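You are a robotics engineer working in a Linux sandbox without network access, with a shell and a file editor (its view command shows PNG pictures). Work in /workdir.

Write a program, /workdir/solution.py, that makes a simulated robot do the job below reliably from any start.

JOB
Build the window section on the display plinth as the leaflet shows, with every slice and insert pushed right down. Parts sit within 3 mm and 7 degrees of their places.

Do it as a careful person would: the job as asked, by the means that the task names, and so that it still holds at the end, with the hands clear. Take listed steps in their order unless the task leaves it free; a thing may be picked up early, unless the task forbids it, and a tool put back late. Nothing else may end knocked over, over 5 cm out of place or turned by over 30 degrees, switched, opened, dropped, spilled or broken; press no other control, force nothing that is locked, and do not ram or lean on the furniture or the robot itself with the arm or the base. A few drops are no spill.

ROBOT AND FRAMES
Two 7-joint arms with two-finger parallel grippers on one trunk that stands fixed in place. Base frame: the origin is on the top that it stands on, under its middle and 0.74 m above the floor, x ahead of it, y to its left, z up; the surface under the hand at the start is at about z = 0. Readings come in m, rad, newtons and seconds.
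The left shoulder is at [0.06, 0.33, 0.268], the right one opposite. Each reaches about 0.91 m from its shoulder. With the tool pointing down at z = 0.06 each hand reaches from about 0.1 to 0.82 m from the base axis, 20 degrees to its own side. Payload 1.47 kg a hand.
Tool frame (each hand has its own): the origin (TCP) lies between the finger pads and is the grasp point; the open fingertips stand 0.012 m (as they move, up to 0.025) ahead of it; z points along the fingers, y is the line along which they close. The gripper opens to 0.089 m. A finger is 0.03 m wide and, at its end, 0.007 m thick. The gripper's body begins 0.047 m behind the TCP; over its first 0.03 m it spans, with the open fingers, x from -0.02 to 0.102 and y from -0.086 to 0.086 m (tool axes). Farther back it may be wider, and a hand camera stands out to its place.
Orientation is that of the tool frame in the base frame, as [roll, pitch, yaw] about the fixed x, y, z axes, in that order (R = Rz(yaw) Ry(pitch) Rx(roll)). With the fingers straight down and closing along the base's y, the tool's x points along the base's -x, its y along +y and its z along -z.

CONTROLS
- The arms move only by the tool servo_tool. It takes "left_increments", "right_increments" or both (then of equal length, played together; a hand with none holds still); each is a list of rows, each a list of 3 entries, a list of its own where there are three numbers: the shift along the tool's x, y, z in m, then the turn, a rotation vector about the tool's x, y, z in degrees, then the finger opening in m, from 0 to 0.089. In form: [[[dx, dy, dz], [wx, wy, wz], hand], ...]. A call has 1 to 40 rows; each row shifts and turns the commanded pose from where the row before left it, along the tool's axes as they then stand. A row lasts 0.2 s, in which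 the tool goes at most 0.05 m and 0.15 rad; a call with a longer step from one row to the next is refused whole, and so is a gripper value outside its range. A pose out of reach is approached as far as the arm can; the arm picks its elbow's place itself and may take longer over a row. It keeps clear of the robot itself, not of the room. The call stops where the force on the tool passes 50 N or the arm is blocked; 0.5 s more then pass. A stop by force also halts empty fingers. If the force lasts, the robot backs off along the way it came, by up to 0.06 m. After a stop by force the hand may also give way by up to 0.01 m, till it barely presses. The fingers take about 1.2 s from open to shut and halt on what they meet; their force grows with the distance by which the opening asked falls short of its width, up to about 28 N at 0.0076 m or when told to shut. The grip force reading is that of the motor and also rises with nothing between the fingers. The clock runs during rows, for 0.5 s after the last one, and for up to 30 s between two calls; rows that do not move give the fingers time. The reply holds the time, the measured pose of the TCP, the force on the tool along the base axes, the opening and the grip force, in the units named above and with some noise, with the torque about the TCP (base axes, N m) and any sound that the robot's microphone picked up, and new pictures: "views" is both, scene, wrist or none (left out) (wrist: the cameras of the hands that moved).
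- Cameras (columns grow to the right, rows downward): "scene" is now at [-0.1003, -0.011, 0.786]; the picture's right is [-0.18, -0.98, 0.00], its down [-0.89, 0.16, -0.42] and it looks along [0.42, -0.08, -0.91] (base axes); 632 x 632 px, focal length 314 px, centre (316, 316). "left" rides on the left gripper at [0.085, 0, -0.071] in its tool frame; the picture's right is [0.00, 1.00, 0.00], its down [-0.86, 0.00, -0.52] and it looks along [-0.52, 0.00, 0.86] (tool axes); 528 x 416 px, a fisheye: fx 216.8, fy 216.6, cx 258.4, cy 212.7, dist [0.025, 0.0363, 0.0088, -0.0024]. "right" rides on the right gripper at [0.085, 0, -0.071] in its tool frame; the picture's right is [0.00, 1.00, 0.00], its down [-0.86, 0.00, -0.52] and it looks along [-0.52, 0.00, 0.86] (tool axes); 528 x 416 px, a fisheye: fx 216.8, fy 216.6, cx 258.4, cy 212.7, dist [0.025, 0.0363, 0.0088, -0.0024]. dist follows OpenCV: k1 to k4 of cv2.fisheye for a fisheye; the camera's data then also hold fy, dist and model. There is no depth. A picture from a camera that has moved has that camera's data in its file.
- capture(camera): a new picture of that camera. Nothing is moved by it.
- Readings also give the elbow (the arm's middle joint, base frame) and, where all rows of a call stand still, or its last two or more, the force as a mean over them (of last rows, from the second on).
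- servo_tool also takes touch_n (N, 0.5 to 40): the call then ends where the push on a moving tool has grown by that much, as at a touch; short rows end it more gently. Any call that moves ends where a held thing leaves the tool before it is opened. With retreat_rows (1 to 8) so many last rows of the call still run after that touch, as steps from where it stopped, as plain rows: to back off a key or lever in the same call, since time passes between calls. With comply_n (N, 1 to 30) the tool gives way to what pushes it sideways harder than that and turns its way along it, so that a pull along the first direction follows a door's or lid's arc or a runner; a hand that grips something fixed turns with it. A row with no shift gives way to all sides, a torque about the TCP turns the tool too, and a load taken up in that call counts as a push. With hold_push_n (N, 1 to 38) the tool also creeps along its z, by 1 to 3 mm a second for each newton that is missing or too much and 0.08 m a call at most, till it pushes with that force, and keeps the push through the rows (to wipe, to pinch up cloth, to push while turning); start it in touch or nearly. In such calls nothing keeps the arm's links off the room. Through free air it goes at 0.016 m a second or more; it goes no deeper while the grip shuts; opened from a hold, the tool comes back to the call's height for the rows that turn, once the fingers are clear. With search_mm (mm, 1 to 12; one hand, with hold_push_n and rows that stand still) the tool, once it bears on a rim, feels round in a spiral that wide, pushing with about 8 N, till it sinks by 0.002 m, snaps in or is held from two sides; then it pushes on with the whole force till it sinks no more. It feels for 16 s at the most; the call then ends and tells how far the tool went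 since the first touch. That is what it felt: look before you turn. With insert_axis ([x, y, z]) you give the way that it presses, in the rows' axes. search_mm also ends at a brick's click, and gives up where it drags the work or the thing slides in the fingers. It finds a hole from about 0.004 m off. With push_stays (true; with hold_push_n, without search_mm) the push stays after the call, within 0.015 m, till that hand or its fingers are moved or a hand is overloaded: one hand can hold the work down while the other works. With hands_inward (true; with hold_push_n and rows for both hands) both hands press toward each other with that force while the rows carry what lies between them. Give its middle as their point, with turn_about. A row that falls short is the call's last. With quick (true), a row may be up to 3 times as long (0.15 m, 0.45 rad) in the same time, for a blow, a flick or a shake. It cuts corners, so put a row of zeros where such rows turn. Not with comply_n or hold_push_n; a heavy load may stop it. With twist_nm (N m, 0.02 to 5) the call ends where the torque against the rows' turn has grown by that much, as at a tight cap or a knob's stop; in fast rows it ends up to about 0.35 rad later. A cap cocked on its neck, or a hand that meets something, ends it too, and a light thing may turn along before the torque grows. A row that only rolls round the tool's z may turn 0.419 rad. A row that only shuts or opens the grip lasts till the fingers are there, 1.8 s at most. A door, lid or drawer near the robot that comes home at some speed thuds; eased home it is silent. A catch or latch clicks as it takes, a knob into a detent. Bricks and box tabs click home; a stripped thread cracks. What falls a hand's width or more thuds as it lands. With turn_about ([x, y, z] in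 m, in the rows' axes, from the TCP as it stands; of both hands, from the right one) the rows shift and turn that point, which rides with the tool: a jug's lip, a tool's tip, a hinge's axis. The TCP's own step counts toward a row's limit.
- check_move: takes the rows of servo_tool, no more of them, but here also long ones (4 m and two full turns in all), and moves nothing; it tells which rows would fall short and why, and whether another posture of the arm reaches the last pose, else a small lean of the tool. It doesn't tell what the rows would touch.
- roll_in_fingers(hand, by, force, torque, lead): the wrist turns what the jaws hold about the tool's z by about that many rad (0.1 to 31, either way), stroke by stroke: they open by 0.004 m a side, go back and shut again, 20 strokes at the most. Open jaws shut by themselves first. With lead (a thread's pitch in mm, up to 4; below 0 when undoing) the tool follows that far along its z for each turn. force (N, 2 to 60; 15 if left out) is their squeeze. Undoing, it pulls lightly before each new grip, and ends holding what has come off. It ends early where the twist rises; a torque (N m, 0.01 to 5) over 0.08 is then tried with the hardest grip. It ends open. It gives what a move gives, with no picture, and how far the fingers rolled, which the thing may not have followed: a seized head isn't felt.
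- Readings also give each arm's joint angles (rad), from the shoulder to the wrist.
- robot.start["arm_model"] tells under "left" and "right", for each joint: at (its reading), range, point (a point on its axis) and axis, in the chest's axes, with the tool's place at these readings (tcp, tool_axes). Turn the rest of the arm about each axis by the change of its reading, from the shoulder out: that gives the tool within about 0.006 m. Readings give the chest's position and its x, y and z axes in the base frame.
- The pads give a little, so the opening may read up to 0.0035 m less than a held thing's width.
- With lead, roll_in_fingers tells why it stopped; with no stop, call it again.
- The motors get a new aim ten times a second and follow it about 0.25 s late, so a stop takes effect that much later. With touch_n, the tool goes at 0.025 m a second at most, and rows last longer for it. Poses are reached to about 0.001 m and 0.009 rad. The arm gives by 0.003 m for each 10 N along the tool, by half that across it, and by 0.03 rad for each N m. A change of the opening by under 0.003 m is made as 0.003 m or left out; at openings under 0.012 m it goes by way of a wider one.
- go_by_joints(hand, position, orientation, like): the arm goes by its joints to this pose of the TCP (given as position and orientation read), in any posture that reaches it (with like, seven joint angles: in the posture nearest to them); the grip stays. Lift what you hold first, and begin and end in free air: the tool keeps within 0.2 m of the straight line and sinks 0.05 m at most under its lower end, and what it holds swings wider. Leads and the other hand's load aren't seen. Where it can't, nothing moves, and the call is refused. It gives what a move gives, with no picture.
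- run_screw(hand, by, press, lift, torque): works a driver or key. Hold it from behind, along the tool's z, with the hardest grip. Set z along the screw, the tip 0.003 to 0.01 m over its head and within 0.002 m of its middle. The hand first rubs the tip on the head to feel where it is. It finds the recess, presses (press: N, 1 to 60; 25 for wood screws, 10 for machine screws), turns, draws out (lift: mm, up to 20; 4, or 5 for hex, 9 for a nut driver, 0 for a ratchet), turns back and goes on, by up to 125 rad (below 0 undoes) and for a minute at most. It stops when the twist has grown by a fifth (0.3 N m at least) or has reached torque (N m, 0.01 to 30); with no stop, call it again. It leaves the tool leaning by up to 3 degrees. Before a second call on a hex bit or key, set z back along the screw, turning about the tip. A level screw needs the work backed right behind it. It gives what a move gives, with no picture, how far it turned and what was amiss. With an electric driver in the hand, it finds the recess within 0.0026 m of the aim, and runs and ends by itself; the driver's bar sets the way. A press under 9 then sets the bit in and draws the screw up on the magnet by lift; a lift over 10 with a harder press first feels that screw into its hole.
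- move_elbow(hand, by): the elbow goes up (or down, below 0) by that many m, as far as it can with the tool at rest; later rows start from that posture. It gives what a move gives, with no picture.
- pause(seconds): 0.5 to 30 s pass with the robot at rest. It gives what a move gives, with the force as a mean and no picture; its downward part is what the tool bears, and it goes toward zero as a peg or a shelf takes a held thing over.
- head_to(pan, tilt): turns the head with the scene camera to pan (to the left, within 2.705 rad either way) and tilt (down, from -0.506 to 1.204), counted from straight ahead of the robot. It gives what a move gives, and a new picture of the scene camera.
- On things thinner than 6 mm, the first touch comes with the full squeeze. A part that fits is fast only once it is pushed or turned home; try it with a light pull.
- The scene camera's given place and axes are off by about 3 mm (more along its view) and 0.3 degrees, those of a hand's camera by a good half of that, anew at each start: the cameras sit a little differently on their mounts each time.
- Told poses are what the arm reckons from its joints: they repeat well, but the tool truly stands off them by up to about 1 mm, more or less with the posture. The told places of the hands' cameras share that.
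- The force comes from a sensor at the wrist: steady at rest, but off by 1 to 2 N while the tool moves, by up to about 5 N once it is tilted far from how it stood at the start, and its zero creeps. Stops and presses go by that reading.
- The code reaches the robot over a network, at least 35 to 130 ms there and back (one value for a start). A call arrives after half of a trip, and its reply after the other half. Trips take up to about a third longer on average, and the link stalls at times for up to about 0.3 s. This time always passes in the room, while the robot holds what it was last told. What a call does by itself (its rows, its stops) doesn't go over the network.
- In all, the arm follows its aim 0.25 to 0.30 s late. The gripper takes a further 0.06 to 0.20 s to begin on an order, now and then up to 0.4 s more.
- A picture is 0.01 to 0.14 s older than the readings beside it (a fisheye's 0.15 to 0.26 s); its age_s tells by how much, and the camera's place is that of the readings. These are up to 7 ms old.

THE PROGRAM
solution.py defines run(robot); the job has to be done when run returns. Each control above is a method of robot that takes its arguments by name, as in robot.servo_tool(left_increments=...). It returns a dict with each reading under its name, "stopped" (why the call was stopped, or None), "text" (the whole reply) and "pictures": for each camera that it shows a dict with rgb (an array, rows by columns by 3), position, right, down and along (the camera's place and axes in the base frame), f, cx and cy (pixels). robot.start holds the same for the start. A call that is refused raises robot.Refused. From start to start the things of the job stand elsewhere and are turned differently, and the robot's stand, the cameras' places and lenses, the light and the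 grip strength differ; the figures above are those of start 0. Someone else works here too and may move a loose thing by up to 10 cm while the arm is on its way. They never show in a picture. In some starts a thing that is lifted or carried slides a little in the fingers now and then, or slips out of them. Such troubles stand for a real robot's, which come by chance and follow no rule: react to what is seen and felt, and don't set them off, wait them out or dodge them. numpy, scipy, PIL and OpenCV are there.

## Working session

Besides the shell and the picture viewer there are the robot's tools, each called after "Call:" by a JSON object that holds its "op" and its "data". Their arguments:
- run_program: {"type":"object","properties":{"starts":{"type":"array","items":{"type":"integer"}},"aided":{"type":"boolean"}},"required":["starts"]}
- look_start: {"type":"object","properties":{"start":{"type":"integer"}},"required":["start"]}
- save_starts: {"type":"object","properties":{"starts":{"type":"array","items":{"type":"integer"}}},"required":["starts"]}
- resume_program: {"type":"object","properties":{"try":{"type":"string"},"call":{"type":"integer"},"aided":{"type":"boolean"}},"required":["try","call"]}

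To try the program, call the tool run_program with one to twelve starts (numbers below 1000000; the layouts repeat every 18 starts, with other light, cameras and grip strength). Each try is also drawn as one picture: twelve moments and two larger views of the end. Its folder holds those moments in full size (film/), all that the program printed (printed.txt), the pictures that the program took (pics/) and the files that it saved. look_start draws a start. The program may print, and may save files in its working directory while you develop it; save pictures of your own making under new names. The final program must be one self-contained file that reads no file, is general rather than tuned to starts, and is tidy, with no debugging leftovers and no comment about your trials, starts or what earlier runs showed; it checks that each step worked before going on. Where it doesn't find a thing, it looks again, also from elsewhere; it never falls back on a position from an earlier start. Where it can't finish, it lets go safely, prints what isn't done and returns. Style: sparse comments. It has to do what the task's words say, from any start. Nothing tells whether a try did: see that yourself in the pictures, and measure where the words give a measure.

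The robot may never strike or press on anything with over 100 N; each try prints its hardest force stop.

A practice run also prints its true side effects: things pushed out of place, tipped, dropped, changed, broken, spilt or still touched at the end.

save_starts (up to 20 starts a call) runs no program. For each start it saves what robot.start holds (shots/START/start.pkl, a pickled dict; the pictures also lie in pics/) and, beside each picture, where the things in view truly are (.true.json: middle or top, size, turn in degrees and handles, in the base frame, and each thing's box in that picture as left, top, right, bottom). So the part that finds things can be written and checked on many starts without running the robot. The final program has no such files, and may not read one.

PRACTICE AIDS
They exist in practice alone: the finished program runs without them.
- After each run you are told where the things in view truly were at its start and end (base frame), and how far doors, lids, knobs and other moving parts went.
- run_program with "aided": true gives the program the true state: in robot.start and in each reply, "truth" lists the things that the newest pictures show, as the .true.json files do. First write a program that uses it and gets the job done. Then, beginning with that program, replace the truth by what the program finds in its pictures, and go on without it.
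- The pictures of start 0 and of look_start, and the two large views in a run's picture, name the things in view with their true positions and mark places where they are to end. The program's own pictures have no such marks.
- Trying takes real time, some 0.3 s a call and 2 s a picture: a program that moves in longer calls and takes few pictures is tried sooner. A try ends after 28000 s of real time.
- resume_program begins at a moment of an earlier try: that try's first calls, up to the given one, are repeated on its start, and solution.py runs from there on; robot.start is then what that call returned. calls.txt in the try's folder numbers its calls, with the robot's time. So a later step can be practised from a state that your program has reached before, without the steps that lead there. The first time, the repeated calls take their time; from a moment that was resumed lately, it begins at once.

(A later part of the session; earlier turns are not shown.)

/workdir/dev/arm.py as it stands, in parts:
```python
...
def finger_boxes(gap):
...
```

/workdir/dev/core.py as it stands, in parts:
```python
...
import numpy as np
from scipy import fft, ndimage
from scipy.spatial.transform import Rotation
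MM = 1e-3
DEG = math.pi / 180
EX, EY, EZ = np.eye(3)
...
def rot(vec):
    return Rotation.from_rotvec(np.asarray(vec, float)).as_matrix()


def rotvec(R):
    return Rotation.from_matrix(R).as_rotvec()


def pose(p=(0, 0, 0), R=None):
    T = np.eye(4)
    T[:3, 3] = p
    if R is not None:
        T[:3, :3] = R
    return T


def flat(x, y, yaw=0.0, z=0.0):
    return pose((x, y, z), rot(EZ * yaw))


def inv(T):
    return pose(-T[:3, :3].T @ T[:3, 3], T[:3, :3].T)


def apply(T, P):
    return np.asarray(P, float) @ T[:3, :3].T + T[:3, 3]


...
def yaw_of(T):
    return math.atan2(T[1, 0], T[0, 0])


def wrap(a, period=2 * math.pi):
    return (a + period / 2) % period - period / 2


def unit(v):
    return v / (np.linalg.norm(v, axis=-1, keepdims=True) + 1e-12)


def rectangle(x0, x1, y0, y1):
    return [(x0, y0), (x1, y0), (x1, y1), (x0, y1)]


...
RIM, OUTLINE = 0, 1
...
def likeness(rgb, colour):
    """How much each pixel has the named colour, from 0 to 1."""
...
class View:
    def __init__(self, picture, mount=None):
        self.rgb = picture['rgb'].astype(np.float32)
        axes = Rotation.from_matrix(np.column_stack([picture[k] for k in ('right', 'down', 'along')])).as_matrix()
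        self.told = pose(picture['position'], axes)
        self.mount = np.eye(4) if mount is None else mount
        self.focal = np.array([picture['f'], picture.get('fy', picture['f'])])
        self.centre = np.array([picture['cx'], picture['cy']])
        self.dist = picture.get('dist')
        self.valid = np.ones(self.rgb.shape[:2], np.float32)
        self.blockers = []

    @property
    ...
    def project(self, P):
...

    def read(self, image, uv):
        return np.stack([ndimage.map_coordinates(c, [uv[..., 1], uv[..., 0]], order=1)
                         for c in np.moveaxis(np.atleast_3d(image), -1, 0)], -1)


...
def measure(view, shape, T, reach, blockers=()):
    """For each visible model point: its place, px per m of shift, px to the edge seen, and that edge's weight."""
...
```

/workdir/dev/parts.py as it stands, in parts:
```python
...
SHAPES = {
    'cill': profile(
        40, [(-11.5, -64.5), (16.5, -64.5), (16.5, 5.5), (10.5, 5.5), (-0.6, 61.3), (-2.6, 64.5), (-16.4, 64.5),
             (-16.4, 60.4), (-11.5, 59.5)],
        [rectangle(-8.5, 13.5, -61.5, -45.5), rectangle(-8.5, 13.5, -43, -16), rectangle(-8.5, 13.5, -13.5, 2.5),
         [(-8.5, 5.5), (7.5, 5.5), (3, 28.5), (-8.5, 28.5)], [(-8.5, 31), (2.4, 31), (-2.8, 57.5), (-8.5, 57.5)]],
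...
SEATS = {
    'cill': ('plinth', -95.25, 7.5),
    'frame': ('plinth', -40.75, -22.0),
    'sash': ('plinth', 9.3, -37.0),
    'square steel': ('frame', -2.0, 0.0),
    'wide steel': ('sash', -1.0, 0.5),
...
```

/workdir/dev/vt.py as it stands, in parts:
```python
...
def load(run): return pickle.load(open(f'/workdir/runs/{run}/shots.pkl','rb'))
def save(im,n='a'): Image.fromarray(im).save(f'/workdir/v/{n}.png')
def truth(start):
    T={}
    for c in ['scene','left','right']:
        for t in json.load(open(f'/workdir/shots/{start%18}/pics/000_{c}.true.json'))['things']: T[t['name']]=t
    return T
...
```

Call:
{"op": "run_program", "data": {"starts": [18,21,23,26,29,30,31,33], "aided": true}}

```text
start 18: the program ran to its end; ended at 70 s after 43 calls; force stops 0; side effects: none; picture: runs/007_start18/film.png
truly, at the start (base frame, m): cill slice middle [0.3, 0.052, 0.02], turned -63.0 degrees; frame slice middle [0.193, -0.376, 0.025], turned 104.0 degrees; sash slice middle [0.066, 0.163, 0.03], turned -20.0 degrees; bead slice middle [0.306, -0.45, 0.045], turned -81.0 degrees; glazing slice middle [0.381, -0.364, 0.038], turned -142.0 degrees; square steel insert middle [0.401, -0.465, 0.037], turned 31.0 degrees; wide steel insert middle [0.353, 0.256, 0.042], turned -18.0 degrees; yellow foam insert middle [0.416, -0.071, 0.04], turned 3.0 degrees; green foam insert middle [0.418, -0.113, 0.045], turned 3.0 degrees; blue glazing bridge middle [0.421, -0.153, 0.052], turned -87.0 degrees; insert holder middle [0.418, -0.113, 0.011], turned -87.0 degrees; leaflet middle [0.584, -0.181, 0.133], turned -94.0 degrees; display plinth middle [0.26, -0.15, 0.016], turned -90.0 degrees
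truly, at the end (base frame, m): cill slice middle [0.3, 0.052, 0.02], turned -63.0 degrees; frame slice middle [0.193, -0.376, 0.025], turned 104.0 degrees; sash slice middle [0.066, 0.163, 0.03], turned -20.0 degrees; bead slice middle [0.306, -0.45, 0.045], turned -81.0 degrees; glazing slice middle [0.381, -0.364, 0.038], turned -142.0 degrees; square steel insert middle [0.401, -0.465, 0.037], turned 31.0 degrees; wide steel insert middle [0.353, 0.256, 0.042], turned -18.0 degrees; yellow foam insert middle [0.416, -0.071, 0.04], turned 3.0 degrees; green foam insert middle [0.418, -0.113, 0.045], turned 3.0 degrees; blue glazing bridge middle [0.421, -0.153, 0.052], turned -87.0 degrees

start 21: the program ran to its end; ended at 70 s after 43 calls; force stops 0; side effects: none; picture: runs/007_start21/film.png
truly, at the start (base frame, m): cill slice middle [0.297, 0.078, 0.02], turned -57.0 degrees; frame slice middle [0.285, -0.384, 0.025], turned 80.0 degrees; sash slice middle [0.388, 0.241, 0.03], turned -56.0 degrees; bead slice middle [0.358, -0.453, 0.045], turned -91.0 degrees; glazing slice middle [0.555, -0.292, 0.038], turned -90.0 degrees; square steel insert middle [0.433, -0.504, 0.037], turned -10.0 degrees; wide steel insert middle [0.339, 0.328, 0.042], turned -179.0 degrees; yellow foam insert middle [0.534, -0.091, 0.04], turned -4.0 degrees; green foam insert middle [0.531, -0.133, 0.045], turned -4.0 degrees; blue glazing bridge middle [0.528, -0.172, 0.052], turned -94.0 degrees; display plinth middle [0.36, -0.15, 0.016], turned -90.0 degrees; insert holder middle [0.531, -0.133, 0.011], turned -94.0 degrees; leaflet middle [0.698, -0.039, 0.133], turned -94.0 degrees
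truly, at the end (base frame, m): cill slice middle [0.297, 0.078, 0.02], turned -57.0 degrees; frame slice middle [0.285, -0.384, 0.025], turned 80.0 degrees; sash slice middle [0.388, 0.241, 0.03], turned -56.0 degrees; bead slice middle [0.358, -0.453, 0.045], turned -91.0 degrees; glazing slice middle [0.555, -0.292, 0.038], turned -90.0 degrees; square steel insert middle [0.433, -0.504, 0.037], turned -10.0 degrees; wide steel insert middle [0.339, 0.328, 0.042], turned -179.0 degrees; yellow foam insert middle [0.534, -0.091, 0.04], turned -4.0 degrees; green foam insert middle [0.531, -0.133, 0.045], turned -4.0 degrees; blue glazing bridge middle [0.528, -0.172, 0.052], turned -94.0 degrees

start 23: the program ran to its end; ended at 71 s after 43 calls; force stops 0; side effects: none; picture: runs/007_start23/film.png
truly, at the start (base frame, m): cill slice middle [0.539, 0.015, 0.02], turned -105.0 degrees; frame slice middle [0.351, -0.411, 0.025], turned 4.0 degrees; sash slice middle [0.209, 0.236, 0.03], turned -152.0 degrees; bead slice middle [0.415, -0.506, 0.045], turned -124.0 degrees; glazing slice middle [0.482, -0.388, 0.038], turned -108.0 degrees; square steel insert middle [0.504, -0.475, 0.037], turned -80.0 degrees; wide steel insert middle [0.424, 0.316, 0.042], turned 79.0 degrees; yellow foam insert middle [0.529, -0.072, 0.04], turned -3.0 degrees; green foam insert middle [0.526, -0.114, 0.045], turned -3.0 degrees; blue glazing bridge middle [0.524, -0.154, 0.052], turned -93.0 degrees; display plinth middle [0.36, -0.15, 0.016], turned -90.0 degrees; insert holder middle [0.526, -0.114, 0.011], turned -93.0 degrees; leaflet middle [0.694, -0.266, 0.133], turned -95.0 degrees
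truly, at the end (base frame, m): cill slice middle [0.539, 0.015, 0.02], turned -105.0 degrees; frame slice middle [0.351, -0.411, 0.025], turned 4.0 degrees; sash slice middle [0.209, 0.236, 0.03], turned -152.0 degrees; bead slice middle [0.415, -0.506, 0.045], turned -124.0 degrees; glazing slice middle [0.482, -0.388, 0.038], turned -108.0 degrees; square steel insert middle [0.504, -0.475, 0.037], turned -80.0 degrees; wide steel insert middle [0.424, 0.316, 0.042], turned 79.0 degrees; yellow foam insert middle [0.529, -0.072, 0.04], turned -3.0 degrees; green foam insert middle [0.526, -0.114, 0.045], turned -3.0 degrees; blue glazing bridge middle [0.524, -0.154, 0.052], turned -93.0 degrees

start 26: the program ran to its end; ended at 70 s after 43 calls; force stops 0; side effects: none; picture: runs/007_start26/film.png
truly, at the start (base frame, m): cill slice middle [0.389, 0.218, 0.02], turned -90.0 degrees; frame slice middle [0.181, -0.265, 0.025], turned -116.0 degrees; sash slice middle [0.194, 0.171, 0.03], turned 3.0 degrees; bead slice middle [0.298, -0.411, 0.045], turned -123.0 degrees; glazing slice middle [0.407, -0.322, 0.038], turned 128.0 degrees; square steel insert middle [0.591, -0.364, 0.037], turned 71.0 degrees; wide steel insert middle [0.598, 0.329, 0.042], turned -118.0 degrees; yellow foam insert middle [0.528, -0.025, 0.04], turned -3.0 degrees; green foam insert middle [0.526, -0.067, 0.045], turned -3.0 degrees; blue glazing bridge middle [0.523, -0.106, 0.052], turned -93.0 degrees; insert holder middle [0.526, -0.067, 0.011], turned -93.0 degrees; display plinth middle [0.36, -0.05, 0.016], turned -90.0 degrees; leaflet middle [0.704, -0.114, 0.133], turned -87.0 degrees
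truly, at the end (base frame, m): cill slice middle [0.389, 0.218, 0.02], turned -90.0 degrees; frame slice middle [0.181, -0.265, 0.025], turned -116.0 degrees; sash slice middle [0.194, 0.171, 0.03], turned 3.0 degrees; bead slice middle [0.298, -0.411, 0.045], turned -123.0 degrees; glazing slice middle [0.407, -0.322, 0.038], turned 128.0 degrees; square steel insert middle [0.591, -0.364, 0.037], turned 71.0 degrees; wide steel insert middle [0.598, 0.329, 0.042], turned -118.0 degrees; yellow foam insert middle [0.528, -0.025, 0.04], turned -3.0 degrees; green foam insert middle [0.526, -0.067, 0.045], turned -3.0 degrees; blue glazing bridge middle [0.523, -0.106, 0.052], turned -93.0 degrees

start 29: the program ran to its end; ended at 69 s after 43 calls; force stops 0; side effects: none; picture: runs/007_start29/film.png
truly, at the start (base frame, m): cill slice middle [0.401, 0.198, 0.02], turned -81.0 degrees; frame slice middle [0.119, -0.224, 0.025], turned -162.0 degrees; sash slice middle [0.294, 0.379, 0.03], turned -17.0 degrees; bead slice middle [0.275, -0.253, 0.045], turned -70.0 degrees; glazing slice middle [0.363, -0.224, 0.038], turned 169.0 degrees; square steel insert middle [0.383, -0.309, 0.037], turned 88.0 degrees; wide steel insert middle [0.27, 0.472, 0.042], turned -161.0 degrees; yellow foam insert middle [0.42, 0.054, 0.04], turned -1.0 degrees; green foam insert middle [0.419, 0.012, 0.045], turned -1.0 degrees; blue glazing bridge middle [0.419, -0.028, 0.052], turned -91.0 degrees; leaflet middle [0.589, -0.091, 0.133], turned -84.0 degrees; insert holder middle [0.419, 0.012, 0.011], turned -91.0 degrees; display plinth middle [0.26, 0.0, 0.016], turned -90.0 degrees
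truly, at the end (base frame, m): cill slice middle [0.401, 0.198, 0.02], turned -81.0 degrees; frame slice middle [0.119, -0.224, 0.025], turned -162.0 degrees; sash slice middle [0.294, 0.379, 0.03], turned -17.0 degrees; bead slice middle [0.275, -0.253, 0.045], turned -70.0 degrees; glazing slice middle [0.363, -0.224, 0.038], turned 169.0 degrees; square steel insert middle [0.383, -0.309, 0.037], turned 88.0 degrees; wide steel insert middle [0.27, 0.472, 0.042], turned -161.0 degrees; yellow foam insert middle [0.42, 0.054, 0.04], turned -1.0 degrees; green foam insert middle [0.419, 0.012, 0.045], turned -1.0 degrees; blue glazing bridge middle [0.419, -0.028, 0.052], turned -91.0 degrees

start 30: the program ran to its end; ended at 54 s after 37 calls; force stops 0; side effects: none; picture: runs/007_start30/film.png
truly, at the start (base frame, m): cill slice middle [0.216, 0.218, 0.02], turned -137.0 degrees; frame slice middle [0.212, -0.324, 0.025], turned 98.0 degrees; sash slice middle [0.197, 0.378, 0.03], turned 1.0 degrees; bead slice middle [0.308, -0.42, 0.045], turned -103.0 degrees; glazing slice middle [0.389, -0.314, 0.038], turned -2.0 degrees; square steel insert middle [0.379, -0.5, 0.037], turned -51.0 degrees; wide steel insert middle [0.432, 0.44, 0.042], turned 178.0 degrees; yellow foam insert middle [0.421, 0.109, 0.04], turned 5.0 degrees; green foam insert middle [0.425, 0.067, 0.045], turned 5.0 degrees; blue glazing bridge middle [0.428, 0.027, 0.052], turned -85.0 degrees; leaflet middle [0.594, 0.046, 0.133], turned -87.0 degrees; insert holder middle [0.425, 0.067, 0.011], turned -85.0 degrees; display plinth middle [0.26, -0.05, 0.016], turned -90.0 degrees
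truly, at the end (base frame, m): cill slice middle [0.216, 0.218, 0.02], turned -137.0 degrees; frame slice middle [0.212, -0.324, 0.025], turned 98.0 degrees; sash slice middle [0.197, 0.378, 0.03], turned 1.0 degrees; bead slice middle [0.308, -0.42, 0.045], turned -103.0 degrees; glazing slice middle [0.389, -0.314, 0.038], turned -2.0 degrees; square steel insert middle [0.379, -0.5, 0.037], turned -51.0 degrees; wide steel insert middle [0.432, 0.44, 0.042], turned 178.0 degrees; yellow foam insert middle [0.421, 0.109, 0.04], turned 5.0 degrees; green foam insert middle [0.425, 0.067, 0.045], turned 5.0 degrees; blue glazing bridge middle [0.428, 0.027, 0.052], turned -85.0 degrees
calib left 0.0 left hand would fall short: row 1, 2 (row 1: the arm would meet the robot's body; short by 0.084 m and 0.0 rad; another posture of the arm reaches the last pose)
calib left 1.5707963267948966 left hand would fall short: row 1, 2, 3 (row 1: the arm would meet the robot's body; short by 0.063 m and 0.506 rad; another posture of the arm reaches the last pose)
calib left 3.141592653589793 left hand would fall short: row 1, 2, 3, 4, 5, 6 (row 1: the arm would meet the robot's body; short by 0.037 m and 0.506 rad; another posture of the arm reaches the last pose)

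start 31: the program ran to its end; ended at 70 s after 43 calls; force stops 0; side effects: none; picture: runs/007_start31/film.png
truly, at the start (base frame, m): cill slice middle [0.461, 0.074, 0.02], turned 106.0 degrees; frame slice middle [0.235, -0.357, 0.025], turned -164.0 degrees; sash slice middle [0.198, 0.132, 0.03], turned 70.0 degrees; bead slice middle [0.45, -0.509, 0.045], turned -96.0 degrees; glazing slice middle [0.409, -0.352, 0.038], turned -134.0 degrees; square steel insert middle [0.493, -0.317, 0.037], turned 27.0 degrees; wide steel insert middle [0.482, 0.254, 0.042], turned -79.0 degrees; yellow foam insert middle [0.536, -0.159, 0.04], turned -15.0 degrees; green foam insert middle [0.525, -0.2, 0.045], turned -15.0 degrees; blue glazing bridge middle [0.515, -0.238, 0.052], turned -105.0 degrees; display plinth middle [0.36, -0.15, 0.016], turned -90.0 degrees; insert holder middle [0.525, -0.2, 0.011], turned -105.0 degrees; leaflet middle [0.707, -0.219, 0.133], turned -85.0 degrees
truly, at the end (base frame, m): cill slice middle [0.461, 0.074, 0.02], turned 106.0 degrees; frame slice middle [0.235, -0.357, 0.025], turned -164.0 degrees; sash slice middle [0.198, 0.132, 0.03], turned 70.0 degrees; bead slice middle [0.45, -0.509, 0.045], turned -96.0 degrees; glazing slice middle [0.409, -0.352, 0.038], turned -134.0 degrees; square steel insert middle [0.493, -0.317, 0.037], turned 27.0 degrees; wide steel insert middle [0.482, 0.254, 0.042], turned -79.0 degrees; yellow foam insert middle [0.536, -0.159, 0.04], turned -15.0 degrees; green foam insert middle [0.525, -0.2, 0.045], turned -15.0 degrees; blue glazing bridge middle [0.515, -0.238, 0.052], turned -105.0 degrees

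start 33: the program ran to its end; ended at 65 s after 43 calls; force stops 0; side effects: none; picture: runs/007_start33/film.png
truly, at the start (base frame, m): cill slice middle [0.496, 0.189, 0.02], turned 67.0 degrees; frame slice middle [0.18, -0.259, 0.025], turned 139.0 degrees; sash slice middle [0.38, 0.318, 0.03], turned 134.0 degrees; bead slice middle [0.308, -0.315, 0.045], turned -114.0 degrees; glazing slice middle [0.41, -0.279, 0.038], turned -81.0 degrees; square steel insert middle [0.455, -0.371, 0.037], turned 73.0 degrees; wide steel insert middle [0.543, 0.347, 0.042], turned -101.0 degrees; yellow foam insert middle [0.477, -0.085, 0.04], turned -9.0 degrees; green foam insert middle [0.47, -0.127, 0.045], turned -9.0 degrees; blue glazing bridge middle [0.463, -0.166, 0.052], turned -99.0 degrees; insert holder middle [0.47, -0.127, 0.011], turned -99.0 degrees; display plinth middle [0.31, -0.05, 0.016], turned -90.0 degrees; leaflet middle [0.635, -0.096, 0.133], turned -88.0 degrees
truly, at the end (base frame, m): cill slice middle [0.496, 0.189, 0.02], turned 67.0 degrees; frame slice middle [0.18, -0.259, 0.025], turned 139.0 degrees; sash slice middle [0.38, 0.318, 0.03], turned 134.0 degrees; bead slice middle [0.308, -0.315, 0.045], turned -114.0 degrees; glazing slice middle [0.41, -0.279, 0.038], turned -81.0 degrees; square steel insert middle [0.455, -0.371, 0.037], turned 73.0 degrees; wide steel insert middle [0.543, 0.347, 0.042], turned -101.0 degrees; yellow foam insert middle [0.477, -0.085, 0.04], turned -9.0 degrees; green foam insert middle [0.47, -0.127, 0.045], turned -9.0 degrees; blue glazing bridge middle [0.463, -0.166, 0.052], turned -99.0 degrees
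```

```bash
cd /workdir/dev; python3 -c "
import pickle,numpy as np
from vt import *
for s in range(18):
    d=pickle.load(open(f'../shots/{s}/start.pkl','rb')); print(s,np.round(d['left_joint angles'],1),np.round(d['right_joint angles'],1))
for r in ['006_start2','007_start30']:
  for s in load(r)[1:]: print(s['hand'][0],np.round(s['state'][s['hand']+'_position'],2),np.round(s['state'][s['hand']+'_joint angles'],2))
S=load('006_start2')
sc=cv2.resize(S[0]['pic']['rgb'],(528,416))
ims=[sc]+[S[i]['pic']['rgb'][::-1,::-1] for i in (1,3,4,8,9,10,11,13)]
save(np.vstack([np.hstack(ims[k*3:k*3+3]) for k in range(3)]))
"
```

```text
0 [ 0.7 -0.2 -0.2  2.1 -0.   1.3 -2.7] [ 1.1 -0.6 -0.4  2.2 -0.2  1.5 -2.4]
1 [ 0.7 -0.2 -0.2  2.2 -0.   1.2 -2.7] [ 1.5 -0.4 -0.9  2.1 -0.3  1.3 -2.5]
2 [ 1.4 -0.7 -0.9  2.3 -0.5  1.4 -2.4] [ 0.8 -0.3 -0.1  2.  -0.   1.4 -2.5]
3 [ 1.3 -0.4 -1.   2.1 -0.3  1.3 -2.7] [ 1.4 -0.6 -0.8  2.2 -0.4  1.4 -2.4]
4 [ 1.3 -0.5 -0.9  2.1 -0.4  1.3 -2.6] [ 1.1 -0.4 -0.4  2.2 -0.2  1.4 -2.4]
5 [ 1.1 -0.5 -0.4  2.2 -0.2  1.5 -2.4] [ 1.3 -0.4 -1.1  2.2 -0.4  1.2 -2.7]
6 [ 0.7 -0.3 -0.3  2.2 -0.1  1.2 -2.7] [ 1.5 -0.3 -0.9  2.1 -0.3  1.2 -2.5]
7 [ 1.3 -0.5 -0.9  2.2 -0.4  1.3 -2.6] [ 1.1 -0.6 -0.4  2.2 -0.2  1.5 -2.4]
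8 [ 1.1 -0.6 -0.4  2.2 -0.2  1.5 -2.4] [ 0.8 -0.3 -0.2  2.  -0.1  1.4 -2.5]
9 [ 1.5 -0.6 -1.1  2.2 -0.5  1.3 -2.5] [ 0.9 -0.3 -0.2  2.1 -0.1  1.4 -2.5]
10 [ 1.2 -0.5 -0.9  2.1 -0.4  1.4 -2.7] [ 1.4 -0.4 -0.9  2.1 -0.3  1.3 -2.5]
11 [-0.8 -0.3  0.4  2.1  0.1  1.3  2.7] [-1.2  1.1  1.9  1.7 -1.   1.8 -2.4]
12 [-0.8 -0.2  0.4  2.   0.1  1.4  2.8] [ 0.6  0.2  0.1  1.5 -0.   1.4 -2.4]
13 [ 0.8 -0.3 -0.1  2.1 -0.   1.3 -2.5] [ 1.4 -0.6 -0.8  2.1 -0.4  1.5 -2.4]
14 [ 0.7 -0.4 -0.3  2.2 -0.1  1.3 -2.7] [ 1.  -0.4 -0.3  2.2 -0.1  1.3 -2.4]
15 [ 1.4 -0.8 -0.8  2.2 -0.5  1.5 -2.4] [ 0.6 -0.2  0.1  2.   0.   1.4 -2.5]
16 [ 1.4 -0.7 -0.8  2.2 -0.5  1.5 -2.4] [ 0.7 -0.2 -0.   2.  -0.   1.3 -2.5]
17 [ 1.3 -0.4 -0.9  2.  -0.3  1.3 -2.6] [ 1.4 -0.4 -0.9  2.2 -0.3  1.2 -2.4]
l [0.28 0.52 0.26] [ 0.68 -1.27 -0.84  2.43 -0.81  1.77 -2.2 ]
l [0.44 0.4  0.29] [ 1.37 -0.99 -1.02  2.11 -0.8   1.66 -2.6 ]
l [0.42 0.18 0.29] [ 1.71 -0.7  -1.    2.13 -0.58  1.46 -2.22]
l [0.24 0.13 0.26] [ 1.62 -0.91 -0.57  2.54 -0.45  1.44 -1.82]
l [ 0.17 -0.1   0.12] [ 2.01  0.08 -0.7   2.29  0.07  0.79 -1.87]
l [ 0.13 -0.06  0.13] [ 2.06 -0.11 -0.66  2.46 -0.1   0.77 -0.1 ]
l [ 0.09 -0.1   0.12] [ 1.98  0.02 -0.48  2.34  0.02  0.79  1.49]
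r [ 0.28 -0.52  0.26] [ 0.26 -0.92 -0.7   2.48 -0.55  1.46 -2.51]
r [ 0.44 -0.4   0.29] [ 0.83 -0.5  -0.83  2.16 -0.37  1.35 -2.99]
r [ 0.42 -0.18  0.29] [ 0.99 -0.35 -0.51  2.16 -0.18  1.29 -2.59]
r [ 0.24 -0.13  0.26] [ 1.06 -0.75 -0.18  2.57 -0.12  1.32 -2.18]
r [ 0.17 -0.1   0.13] [ 1.16 -0.64 -0.04  2.91 -0.03  0.87 -1.99]
r [ 0.13 -0.14  0.12] [ 0.94 -0.98  0.33  3.05  0.31  1.07 -0.59]
r [ 0.09 -0.1   0.12] [ 0.72 -0.99  0.78  2.93  0.7   1.14  0.88]
l [0.28 0.52 0.26] [-1.28 -0.73  0.44  2.51  0.3   1.32  2.91]
l [0.44 0.4  0.29] [-1.04 -0.43  0.72  2.17  0.28  1.32  2.71]
l [0.42 0.18 0.29] [-1.01 -0.79  1.02  2.12  0.65  1.52  2.95]
l [0.24 0.13 0.26] [-0.64 -1.44  0.79  2.46  0.84  1.91  2.99]
r [ 0.28 -0.52  0.26] [-0.37 -0.68 -0.28  2.52 -0.18  1.29 -2.89]
r [ 0.44 -0.4   0.29] [ 0.68 -0.43 -0.72  2.17 -0.3   1.32 -3.06]
r [ 0.42 -0.18  0.29] [ 0.84 -0.32 -0.39  2.16 -0.13  1.28 -2.63]
r [ 0.24 -0.13  0.26] [ 0.93 -0.74 -0.07  2.57 -0.05  1.31 -2.25]
r [ 0.27 -0.05  0.12] [ 0.97 -0.24 -0.04  2.62 -0.02  0.77 -2.2 ]
r [ 0.23 -0.09  0.12] [ 0.75 -0.46  0.22  2.79  0.13  0.8  -0.72]
r [ 0.19 -0.05  0.12] [ 0.53 -0.48  0.63  2.74  0.37  0.83  0.84]
```

View /workdir/v/a.png

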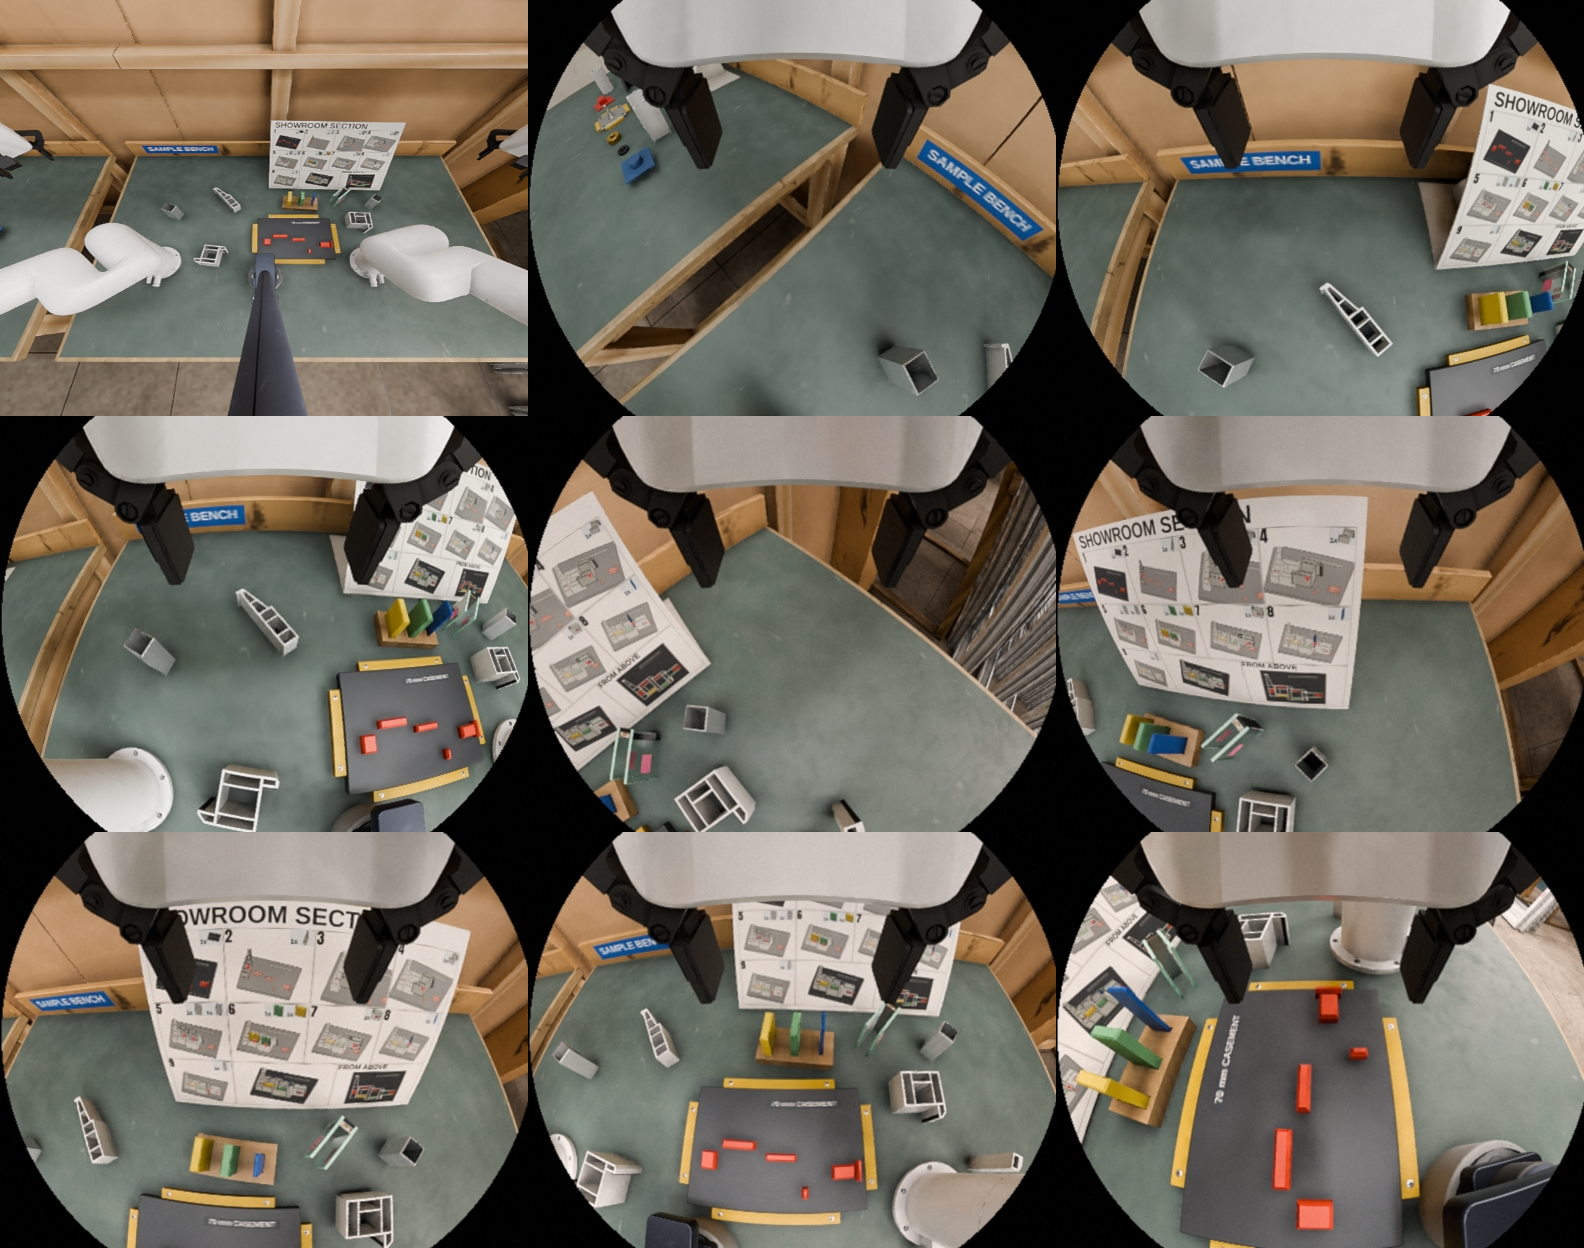

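```bash
cd /workdir/dev; sed -i 's/^from scipy import fft, ndimage/from scipy import ndimage/' core.py; cat > vision.py <<'EOF'


def weigh(d, w, reach):
    return w / (1 + (d / (0.35 * reach)) ** 2) ** 2 / 0.6 ** 2


def fit(views, shape, T, sigma, reaches=(5, 3, 2, 1.5), frame=None, blockers=()):
    """Pose near T that matches the pictures, with the share of edges seen there and their number.

    sigma is the doubt in T: three shifts and three turns along and about the axes of frame."""
    frame = pose(T[:3, 3]) if frame is None else frame
    A, pivot = frame[:3, :3], frame[:3, 3]
    prior, x, moved = 1 / np.asarray(sigma) ** 2, np.zeros(6), T
    for reach in reaches:
        _, P, g, d, w = (np.concatenate(k) for k in zip(*(measure(v, shape, moved, reach, blockers) for v in views)))
        if len(d) < 12:
            return T, 0.0, 0
        J = np.hstack([g @ A, np.cross(P - pivot - A @ x[:3], g) @ A])
        step = np.zeros(6)
        for scale in (2.0, 1.4, 1.0):
            W = weigh(d - J @ step, w, reach * scale)
            step = np.linalg.solve(J.T @ (J * W[:, None]) + np.diag(prior), J.T @ (W * d) - prior * x)
        x += step
        moved = frame @ pose(x[:3], rot(x[3:])) @ inv(frame) @ T
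    agree = np.minimum(w / 0.45, 1) * np.exp(-((d - J @ step) / 0.8) ** 2)
    return moved, float(agree.mean()), len(d)


def calibrate(views, T):
    """Fit the views' shared camera mount, in place, together with the plinth's pose."""
    mount, shape = views[0].mount, SHAPES['plinth']
    prior = 1 / np.array([3 * MM] * 3 + [0.3 * DEG] * 3 + [0.02, 0.02, 0.1 * MM, 0.02 * DEG, 0.02 * DEG, 0.1]) ** 2
    x = np.zeros(12)
    x[:6] = np.r_[mount[:3, 3], rotvec(mount[:3, :3])]
    for reach in (9, 7, 5, 3, 2, 1.5, 1.5):
        H, b = np.diag(prior), -prior * x
        for v in views:
            _, P, g, d, w = measure(v, shape, T, reach)
            W, C = weigh(d, w, reach), v.T
            J = np.hstack([-g @ C[:3, :3], -np.cross(P - C[:3, 3], g) @ C[:3, :3], g, np.cross(P - T[:3, 3], g)])
            H, b = H + J.T @ (J * W[:, None]), b + J.T @ (W * d)
        step = np.linalg.solve(H, b)
        x += step
        mount[:] = pose(x[:3], rot(x[3:6]))
        T = pose(T[:3, 3] + step[6:9], rot(step[9:]) @ T[:3, :3])
    return T


def plan_view(views, shape, z, lo, hi, cell):
    """What the pictures show in the level plane at z: gradients of brightness, or the shape's colour."""
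    X, Y = np.meshgrid(np.arange(lo[0], hi[0], cell), np.arange(lo[1], hi[1], cell))
    P = np.stack([X, Y, np.full_like(X, z)], -1)
    total, weight = 0, 0
    for v in views:
        uv = v.project(P).astype(np.float32)
        eye = v.T[:3, 3]
        w = cv2.remap(v.clear(), uv, None, cv2.INTER_LINEAR)
        w = w * ((eye[2] - z) / np.linalg.norm(P - eye, axis=-1) ** 3 * v.focal[0] ** 2).astype(np.float32)
        if shape.colour in ('white', 'steel'):
            image = cv2.GaussianBlur(cv2.remap(v.rgb.mean(2), uv, None, cv2.INTER_LINEAR), (0, 0), 0.7 * MM / cell)
            g = np.stack(np.gradient(image, cell / MM)[::-1], -1)
            value = g / np.sqrt((g ** 2).sum(-1, keepdims=True) + 5.0 ** 2)
        else:
            value = cv2.remap(likeness(v.rgb, shape.colour), uv, None, cv2.INTER_LINEAR)[..., None]
        total, weight = total + value * w[..., None], weight + w[..., None]
    return (total / (weight + 2e4)).astype(np.float32)


def stamp(shape, yaw, cell):
    """The pattern that plan_view shows of the shape turned by yaw."""
    R = rot(EZ * yaw)
    half = int(np.linalg.norm(shape.points[:, :2], axis=1).max() / cell) + 5
    if shape.colour in ('white', 'steel'):
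        top = shape.points[:, 2] > shape.height - 0.1 * MM
        inward = -np.where((shape.kind == RIM)[:, None], shape.n2, unit(shape.n1 * [1, 1, 0]))[top] @ R.T
        at = (shape.points[top] @ R.T)[:, :2] / cell + half
        out, corner = np.zeros((2 * half + 1, 2 * half + 1, 2), np.float32), np.floor(at).astype(int)
        for step in ((0, 0), (0, 1), (1, 0), (1, 1)):
            k = corner + step
            np.add.at(out, (k[:, 1], k[:, 0]), inward[:, :2] * np.prod(1 - np.abs(at - k), axis=1)[:, None])
        return out / top.sum()
    k = np.arange(-half, half + 1) * cell
    Q = np.stack(np.meshgrid(k, k), -1) @ R[:2, :2]
    gap = np.min([np.maximum(lo[:2] - Q, Q - hi[:2]).max(-1) for lo, hi in shape.boxes], 0)
    inside, around = gap < 0, (gap > 2 * MM) & (gap < 6 * MM)
    return (inside / inside.sum() - 0.8 * around / around.sum()).astype(np.float32)[..., None]


def candidates(views, shape, lo, hi, base=0.0, cell=1.5 * MM, count=4):
    """The likeliest upright poses of the shape in a rectangle of the bench, as (score, pose)."""
    radius = np.linalg.norm(shape.points[:, :2], axis=1).max()
    pad = (int(radius / cell) + 5) * cell
    field = plan_view(views, shape, base + shape.height, np.subtract(lo, pad), np.add(hi, pad), cell)
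    span = 2 * math.pi / shape.turns
    yaws = np.linspace(0, span, math.ceil(span / min(10 * DEG, 2.2 * cell / radius)), endpoint=False)
    best, turn = None, None
    for yaw in yaws:
        score = cv2.matchTemplate(field, stamp(shape, yaw, cell), cv2.TM_CCORR)
        if best is None:
            best, turn = score, np.zeros_like(score)
        turn[score > best] = yaw
        best = np.maximum(best, score)
    found = []
    for _ in range(count):
        i, j = np.unravel_index(np.argmax(best), best.shape)
        found.append((float(best[i, j]), flat(lo[0] + j * cell, lo[1] + i * cell, float(turn[i, j]), base)))
        cv2.circle(best, (int(j), int(i)), int(0.02 / cell), -1.0, -1)
    return found


def hand_view(picture, mount, tool, gap):
    view = View(picture, mount)
    rows, columns = np.indices(view.valid.shape)
    view.valid *= (np.hypot(columns - view.centre[0], rows - view.centre[1]) < 255) & (rows < view.centre[1] + 132)
    view.blockers.append((tool, finger_boxes(gap)))
    return view
EOF
python3 - <<'EOF'
s=open('core.py').read()
s=s.replace('''        self.valid = np.ones(self.rgb.shape[:2], np.float32)
        self.blockers = []
''','''        self.valid = np.pad(np.ones(np.subtract(self.rgb.shape[:2], 8), np.float32), 4)
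        self.blockers = []
''')
s=s.replace('''    def read(self, image, uv):''','''    def clear(self):
        """The pixels that show the room and not the hand."""
        mask = self.valid.copy()
        for T, boxes in self.blockers:
            for box in boxes:
                hull = cv2.convexHull(self.project(apply(T, corners(box))).round().astype(np.int32))
                cv2.fillConvexPoly(mask, hull, 0.0)
        return cv2.erode(mask, np.ones((5, 5)))

    def read(self, image, uv):''')
s=s.replace('''def rectangle(x0''','''def corners(box):
    return np.array([[x, y, z] for x in box[:, 0] for y in box[:, 1] for z in box[:, 2]])


def rectangle(x0''')
open('core.py','w').write(s)
EOF
cat > T.py <<'EOF'
import sys,time,pickle,glob
for f in ['core','parts','vision','arm']: exec(open(f'/workdir/dev/{f}.py').read())
import vt
np.set_printoptions(precision=2,suppress=True,linewidth=200)
NAMES = {'cill': 'cill slice', 'frame': 'frame slice', 'sash': 'sash slice', 'square steel': 'square steel insert', 'wide steel': 'wide steel insert', 'yellow foam': 'yellow foam insert', 'green foam': 'green foam insert', 'glazing': 'glazing slice', 'bridge': 'blue glazing bridge', 'bead': 'bead slice', 'plinth': 'display plinth'}
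def tpose(st,n):
    t=vt.truth(st)[NAMES.get(n,n)]; return flat(*t['centre'][:2],t['yaw']*DEG,t['foot_top_z'][0])
def mkview(s,mounts):
    if not s['hand']: return View(s['pic'])
    h=s['hand']; st=s['state']
    return hand_view(s['pic'],mounts[h],pose(st[h+'_position'],Rotation.from_euler('xyz',st[h+'_orientation']).as_matrix()),st[h+'_finger_gap'])
def err(T,Q,turns=1): return np.r_[(T[:2,3]-Q[:2,3])*1e3, wrap(yaw_of(T)-yaw_of(Q),2*math.pi/turns)/DEG]
EOF
cat > t1.py <<'EOF'
exec(open('T.py').read())
for run in sorted(glob.glob('../runs/00[67]_*')):
    st=int(run.split('start')[1]); S=pickle.load(open(run+'/shots.pkl','rb'))
    mounts={'left':np.eye(4),'right':np.eye(4)}
    V=[mkview(s,mounts) for s in S]
    t0=time.time()
    c=candidates(V[:1],SHAPES['plinth'],(0.05,-0.35),(0.55,0.35),cell=3*MM,count=1)[0]
    out=f'{st} plinth {c[0]:.2f} {err(c[1],tpose(st,"plinth"))}'
    for h in mounts:
        vs=[v for v,s in zip(V,S) if s['hand']==h and s['tag']=='calib']
        if not vs: continue
        c2=candidates(vs,SHAPES['plinth'],c[1][:2,3]-.03,c[1][:2,3]+.03,count=1)[0]
        P=calibrate(vs,c2[1]); out+=f' | {h[0]} {err(P,tpose(st,"plinth"))} m {mounts[h][:3,3]*1e3} q {fit(vs,SHAPES["plinth"],P,[1e-6]*6,(1.5,))[1]:.2f}'
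    print(out)
    sv=[v for v,s in zip(V,S) if s['tag']=='survey']
    out=''
    for n in SEATS:
        sh=SHAPES[n]; base=0.005 if sh.colour in('yellow','green','blue') else 0
        C=candidates(sv,sh,(0.02,-0.65),(0.7,0.6),base)
        Q=tpose(st,n); txt=''
        for sc,T in C[:3]:
            vs=[v for v in sv if np.linalg.norm(v.T[:3,3]-T[:3,3])<0.5] or sv
            T2,q,k=fit(vs,sh,T,[5*MM,5*MM,1e-4,1e-3,1e-3,.1],(3,2,1.5))
            e=err(T2,Q,sh.turns); ok=np.hypot(*e[:2])<6
            txt+=f' {sc:.2f}/{q:.2f}'+(('*' if abs(e[2])<5 else '?') if ok else '')
        out+=f'{n[:4]}:{txt} '
        if n=='wide steel': out+='\n   '
    print('  ',out,round(time.time()-t0))
EOF
python3 t1.py
```

```text
14 plinth 0.71 [-3.    2.   -0.81] | l [-0.22  1.41  0.16] m [-1.22  1.34 -0.64] q 0.70 | r [-0.24  0.77 -0.1 ] m [-0.63 -0.78 -0.76] q 0.76Traceback (most recent call last):
  File "/workdir/dev/t1.py", line 19, in <module>
    C=candidates(sv,sh,(0.02,-0.65),(0.7,0.6),base)
  File "<string>", line 98, in candidates
cv2.error: OpenCV(4.12.0) /io/opencv/modules/imgproc/src/templmatch.cpp:1168: error: (-215:Assertion failed) (depth == CV_8U || depth == CV_32F) && type == _templ.type() && _img.dims() <= 2 in function 'matchTemplate'
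```

```bash
cd /workdir/dev; sed -i 's|return out / top.sum()|return out / int(top.sum())|' vision.py; time python3 t1.py
```

```text
14 plinth 0.71 [-3.    2.   -0.81] | l [-0.22  1.41  0.16] m [-1.22  1.34 -0.64] q 0.70 | r [-0.24  0.77 -0.1 ] m [-0.63 -0.78 -0.76] q 0.76
   cill: 0.68/0.58* 0.40/0.39 0.35/0.36 fram: 0.72/0.76* 0.58/0.62 0.37/0.30 sash: 0.85/0.68* 0.39/0.38 0.32/0.33 squa: 0.14/0.59* 0.12/0.46 0.12/0.18 wide: 0.15/0.36 0.13/0.40 0.12/0.28 
   yell: 0.69/0.40 0.66/0.39 0.63/0.33 gree: 0.34/0.04 0.24/0.09? 0.20/0.04 glaz: 0.83/0.62* 0.56/0.39 0.53/0.39 brid: 0.60/0.37* 0.46/0.21 0.44/0.06 bead: 0.74/0.76* 0.67/0.31 0.63/0.48  20
2 plinth 0.69 [-5.   -1.   -0.81] | l [0.15 0.91 0.11] m [ 0.38 -0.37  0.42] q 0.74 | r [-0.46  0.56 -0.07] m [ 0.35  0.81 -3.08] q 0.72
   cill: 0.81/0.74* 0.53/0.46 0.41/0.42 fram: 0.72/0.81* 0.62/0.66 0.42/0.56 sash: 0.79/0.87* 0.28/0.31 0.25/0.25 squa: 0.13/0.66* 0.13/0.33 0.13/0.38 wide: 0.12/0.67* 0.12/0.28 0.12/0.24 
   yell: 0.78/0.24* 0.66/0.16 0.64/0.14 gree: 0.61/0.43* 0.36/0.09 0.26/0.14 glaz: 0.83/0.64* 0.55/0.38 0.51/0.38 brid: 0.70/0.40* 0.46/0.10 0.45/0.09 bead: 0.60/0.34 0.54/0.33 0.53/0.26  20
18 plinth 0.61 [-6.    1.   -0.81] | l [ 0.    1.51 -0.13] m [-0.32 -2.12 -1.39] q 0.78 | r [ 0.12  0.62 -0.18] m [-0.25  0.98  0.94] q 0.69
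   cill: 0.66/0.69* 0.46/0.46 0.34/0.43 fram: 0.78/0.66* 0.59/0.53 0.42/0.49 sash: 0.58/0.69* 0.44/0.41 0.33/0.31 squa: 0.14/0.28 0.11/0.22 0.11/0.36 wide: 0.14/0.78* 0.13/0.36 0.12/0.23 
   yell: 0.66/0.26* 0.64/0.57 0.53/0.60 gree: 0.37/0.35* 0.22/0.10 0.21/0.09 glaz: 0.81/0.63* 0.60/0.40 0.55/0.38 brid: 0.59/0.38* 0.45/0.12 0.43/0.05 bead: 0.81/0.71* 0.68/0.41 0.61/0.39  20
21 plinth 0.55 [-7.    7.   -0.81] | l [-1.29  0.86 -0.32] m [ 0.82 -1.75 -0.04] q 0.81 | r [-1.13 -0.64  0.25] m [ 1.24  0.39 -2.44] q 0.80
   cill: 0.63/0.66* 0.37/0.40 0.29/0.37 fram: 0.62/0.65* 0.51/0.53 0.36/0.41 sash: 0.65/0.64* 0.23/0.31 0.21/0.22 squa: 0.10/0.70* 0.09/0.24 0.08/0.24 wide: 0.11/0.63* 0.10/0.21 0.09/0.27 
   yell: 0.41/0.11 0.36/0.17 0.36/0.06 gree: 0.38/0.42* 0.33/0.03 0.17/0.06 glaz: 0.54/0.59* 0.42/0.20 0.38/0.15 brid: 0.63/0.50* 0.39/0.19 0.23/0.14 bead: 0.79/0.72* 0.37/0.29 0.36/0.26  19
23 plinth 0.57 [-13.    -2.    -0.81] | l [ 0.38  0.91 -0.08] m [-0.11 -0.72  1.29] q 0.84 | r [-0.39  0.71 -0.11] m [ 1.02  1.41 -3.05] q 0.80
   cill: 0.66/0.77* 0.43/0.47 0.32/0.43 fram: 0.78/0.77* 0.63/0.63 0.37/0.47 sash: 0.76/0.83* 0.27/0.32 0.26/0.31 squa: 0.11/0.36 0.09/0.67* 0.08/0.19 wide: 0.11/0.73* 0.10/0.32 0.09/0.26 
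   yell: 0.34/0.08 0.26/0.10 0.26/0.34* gree: 0.37/0.09 0.30/0.11 0.18/0.04 glaz: 0.83/0.63* 0.55/0.44 0.54/0.36 brid: 0.51/0.46* 0.35/0.15 0.27/0.13 bead: 0.75/0.85* 0.50/0.31 0.50/0.45  18
26 plinth 0.63 [-7.    6.   -0.81] | l [ 0.21 -1.58 -0.23] m [ 2.3  -1.19 -0.74] q 0.82 | r [ 0.36 -0.8  -0.15] m [1.46 0.21 2.28] q 0.84
   cill: 0.74/0.76* 0.44/0.48 0.33/0.47 fram: 0.72/0.89* 0.61/0.79 0.35/0.38 sash: 0.85/0.77* 0.38/0.50 0.26/0.33 squa: 0.13/0.22 0.13/0.24 0.12/0.37 wide: 0.14/0.34 0.13/0.24 0.12/0.21 
   yell: 0.46/0.19 0.38/0.13 0.36/0.11 gree: 0.35/0.08 0.32/0.11 0.17/0.14 glaz: 0.79/0.67* 0.52/0.41 0.52/0.39 brid: 0.55/0.45* 0.28/0.05 0.17/0.00 bead: 0.85/0.81* 0.60/0.31 0.56/0.48  19Traceback (most recent call last):
  File "/workdir/dev/t1.py", line 8, in <module>
    out=f'{st} plinth {c[0]:.2f} {err(c[1],tpose(st,"plinth"))}'
                                           ~~~~~^^^^^^^^^^^^^
  File "<string>", line 7, in tpose
KeyError: 'display plinth'

real	1m56.626s
user	1m56.242s
sys	0m1.487s
```

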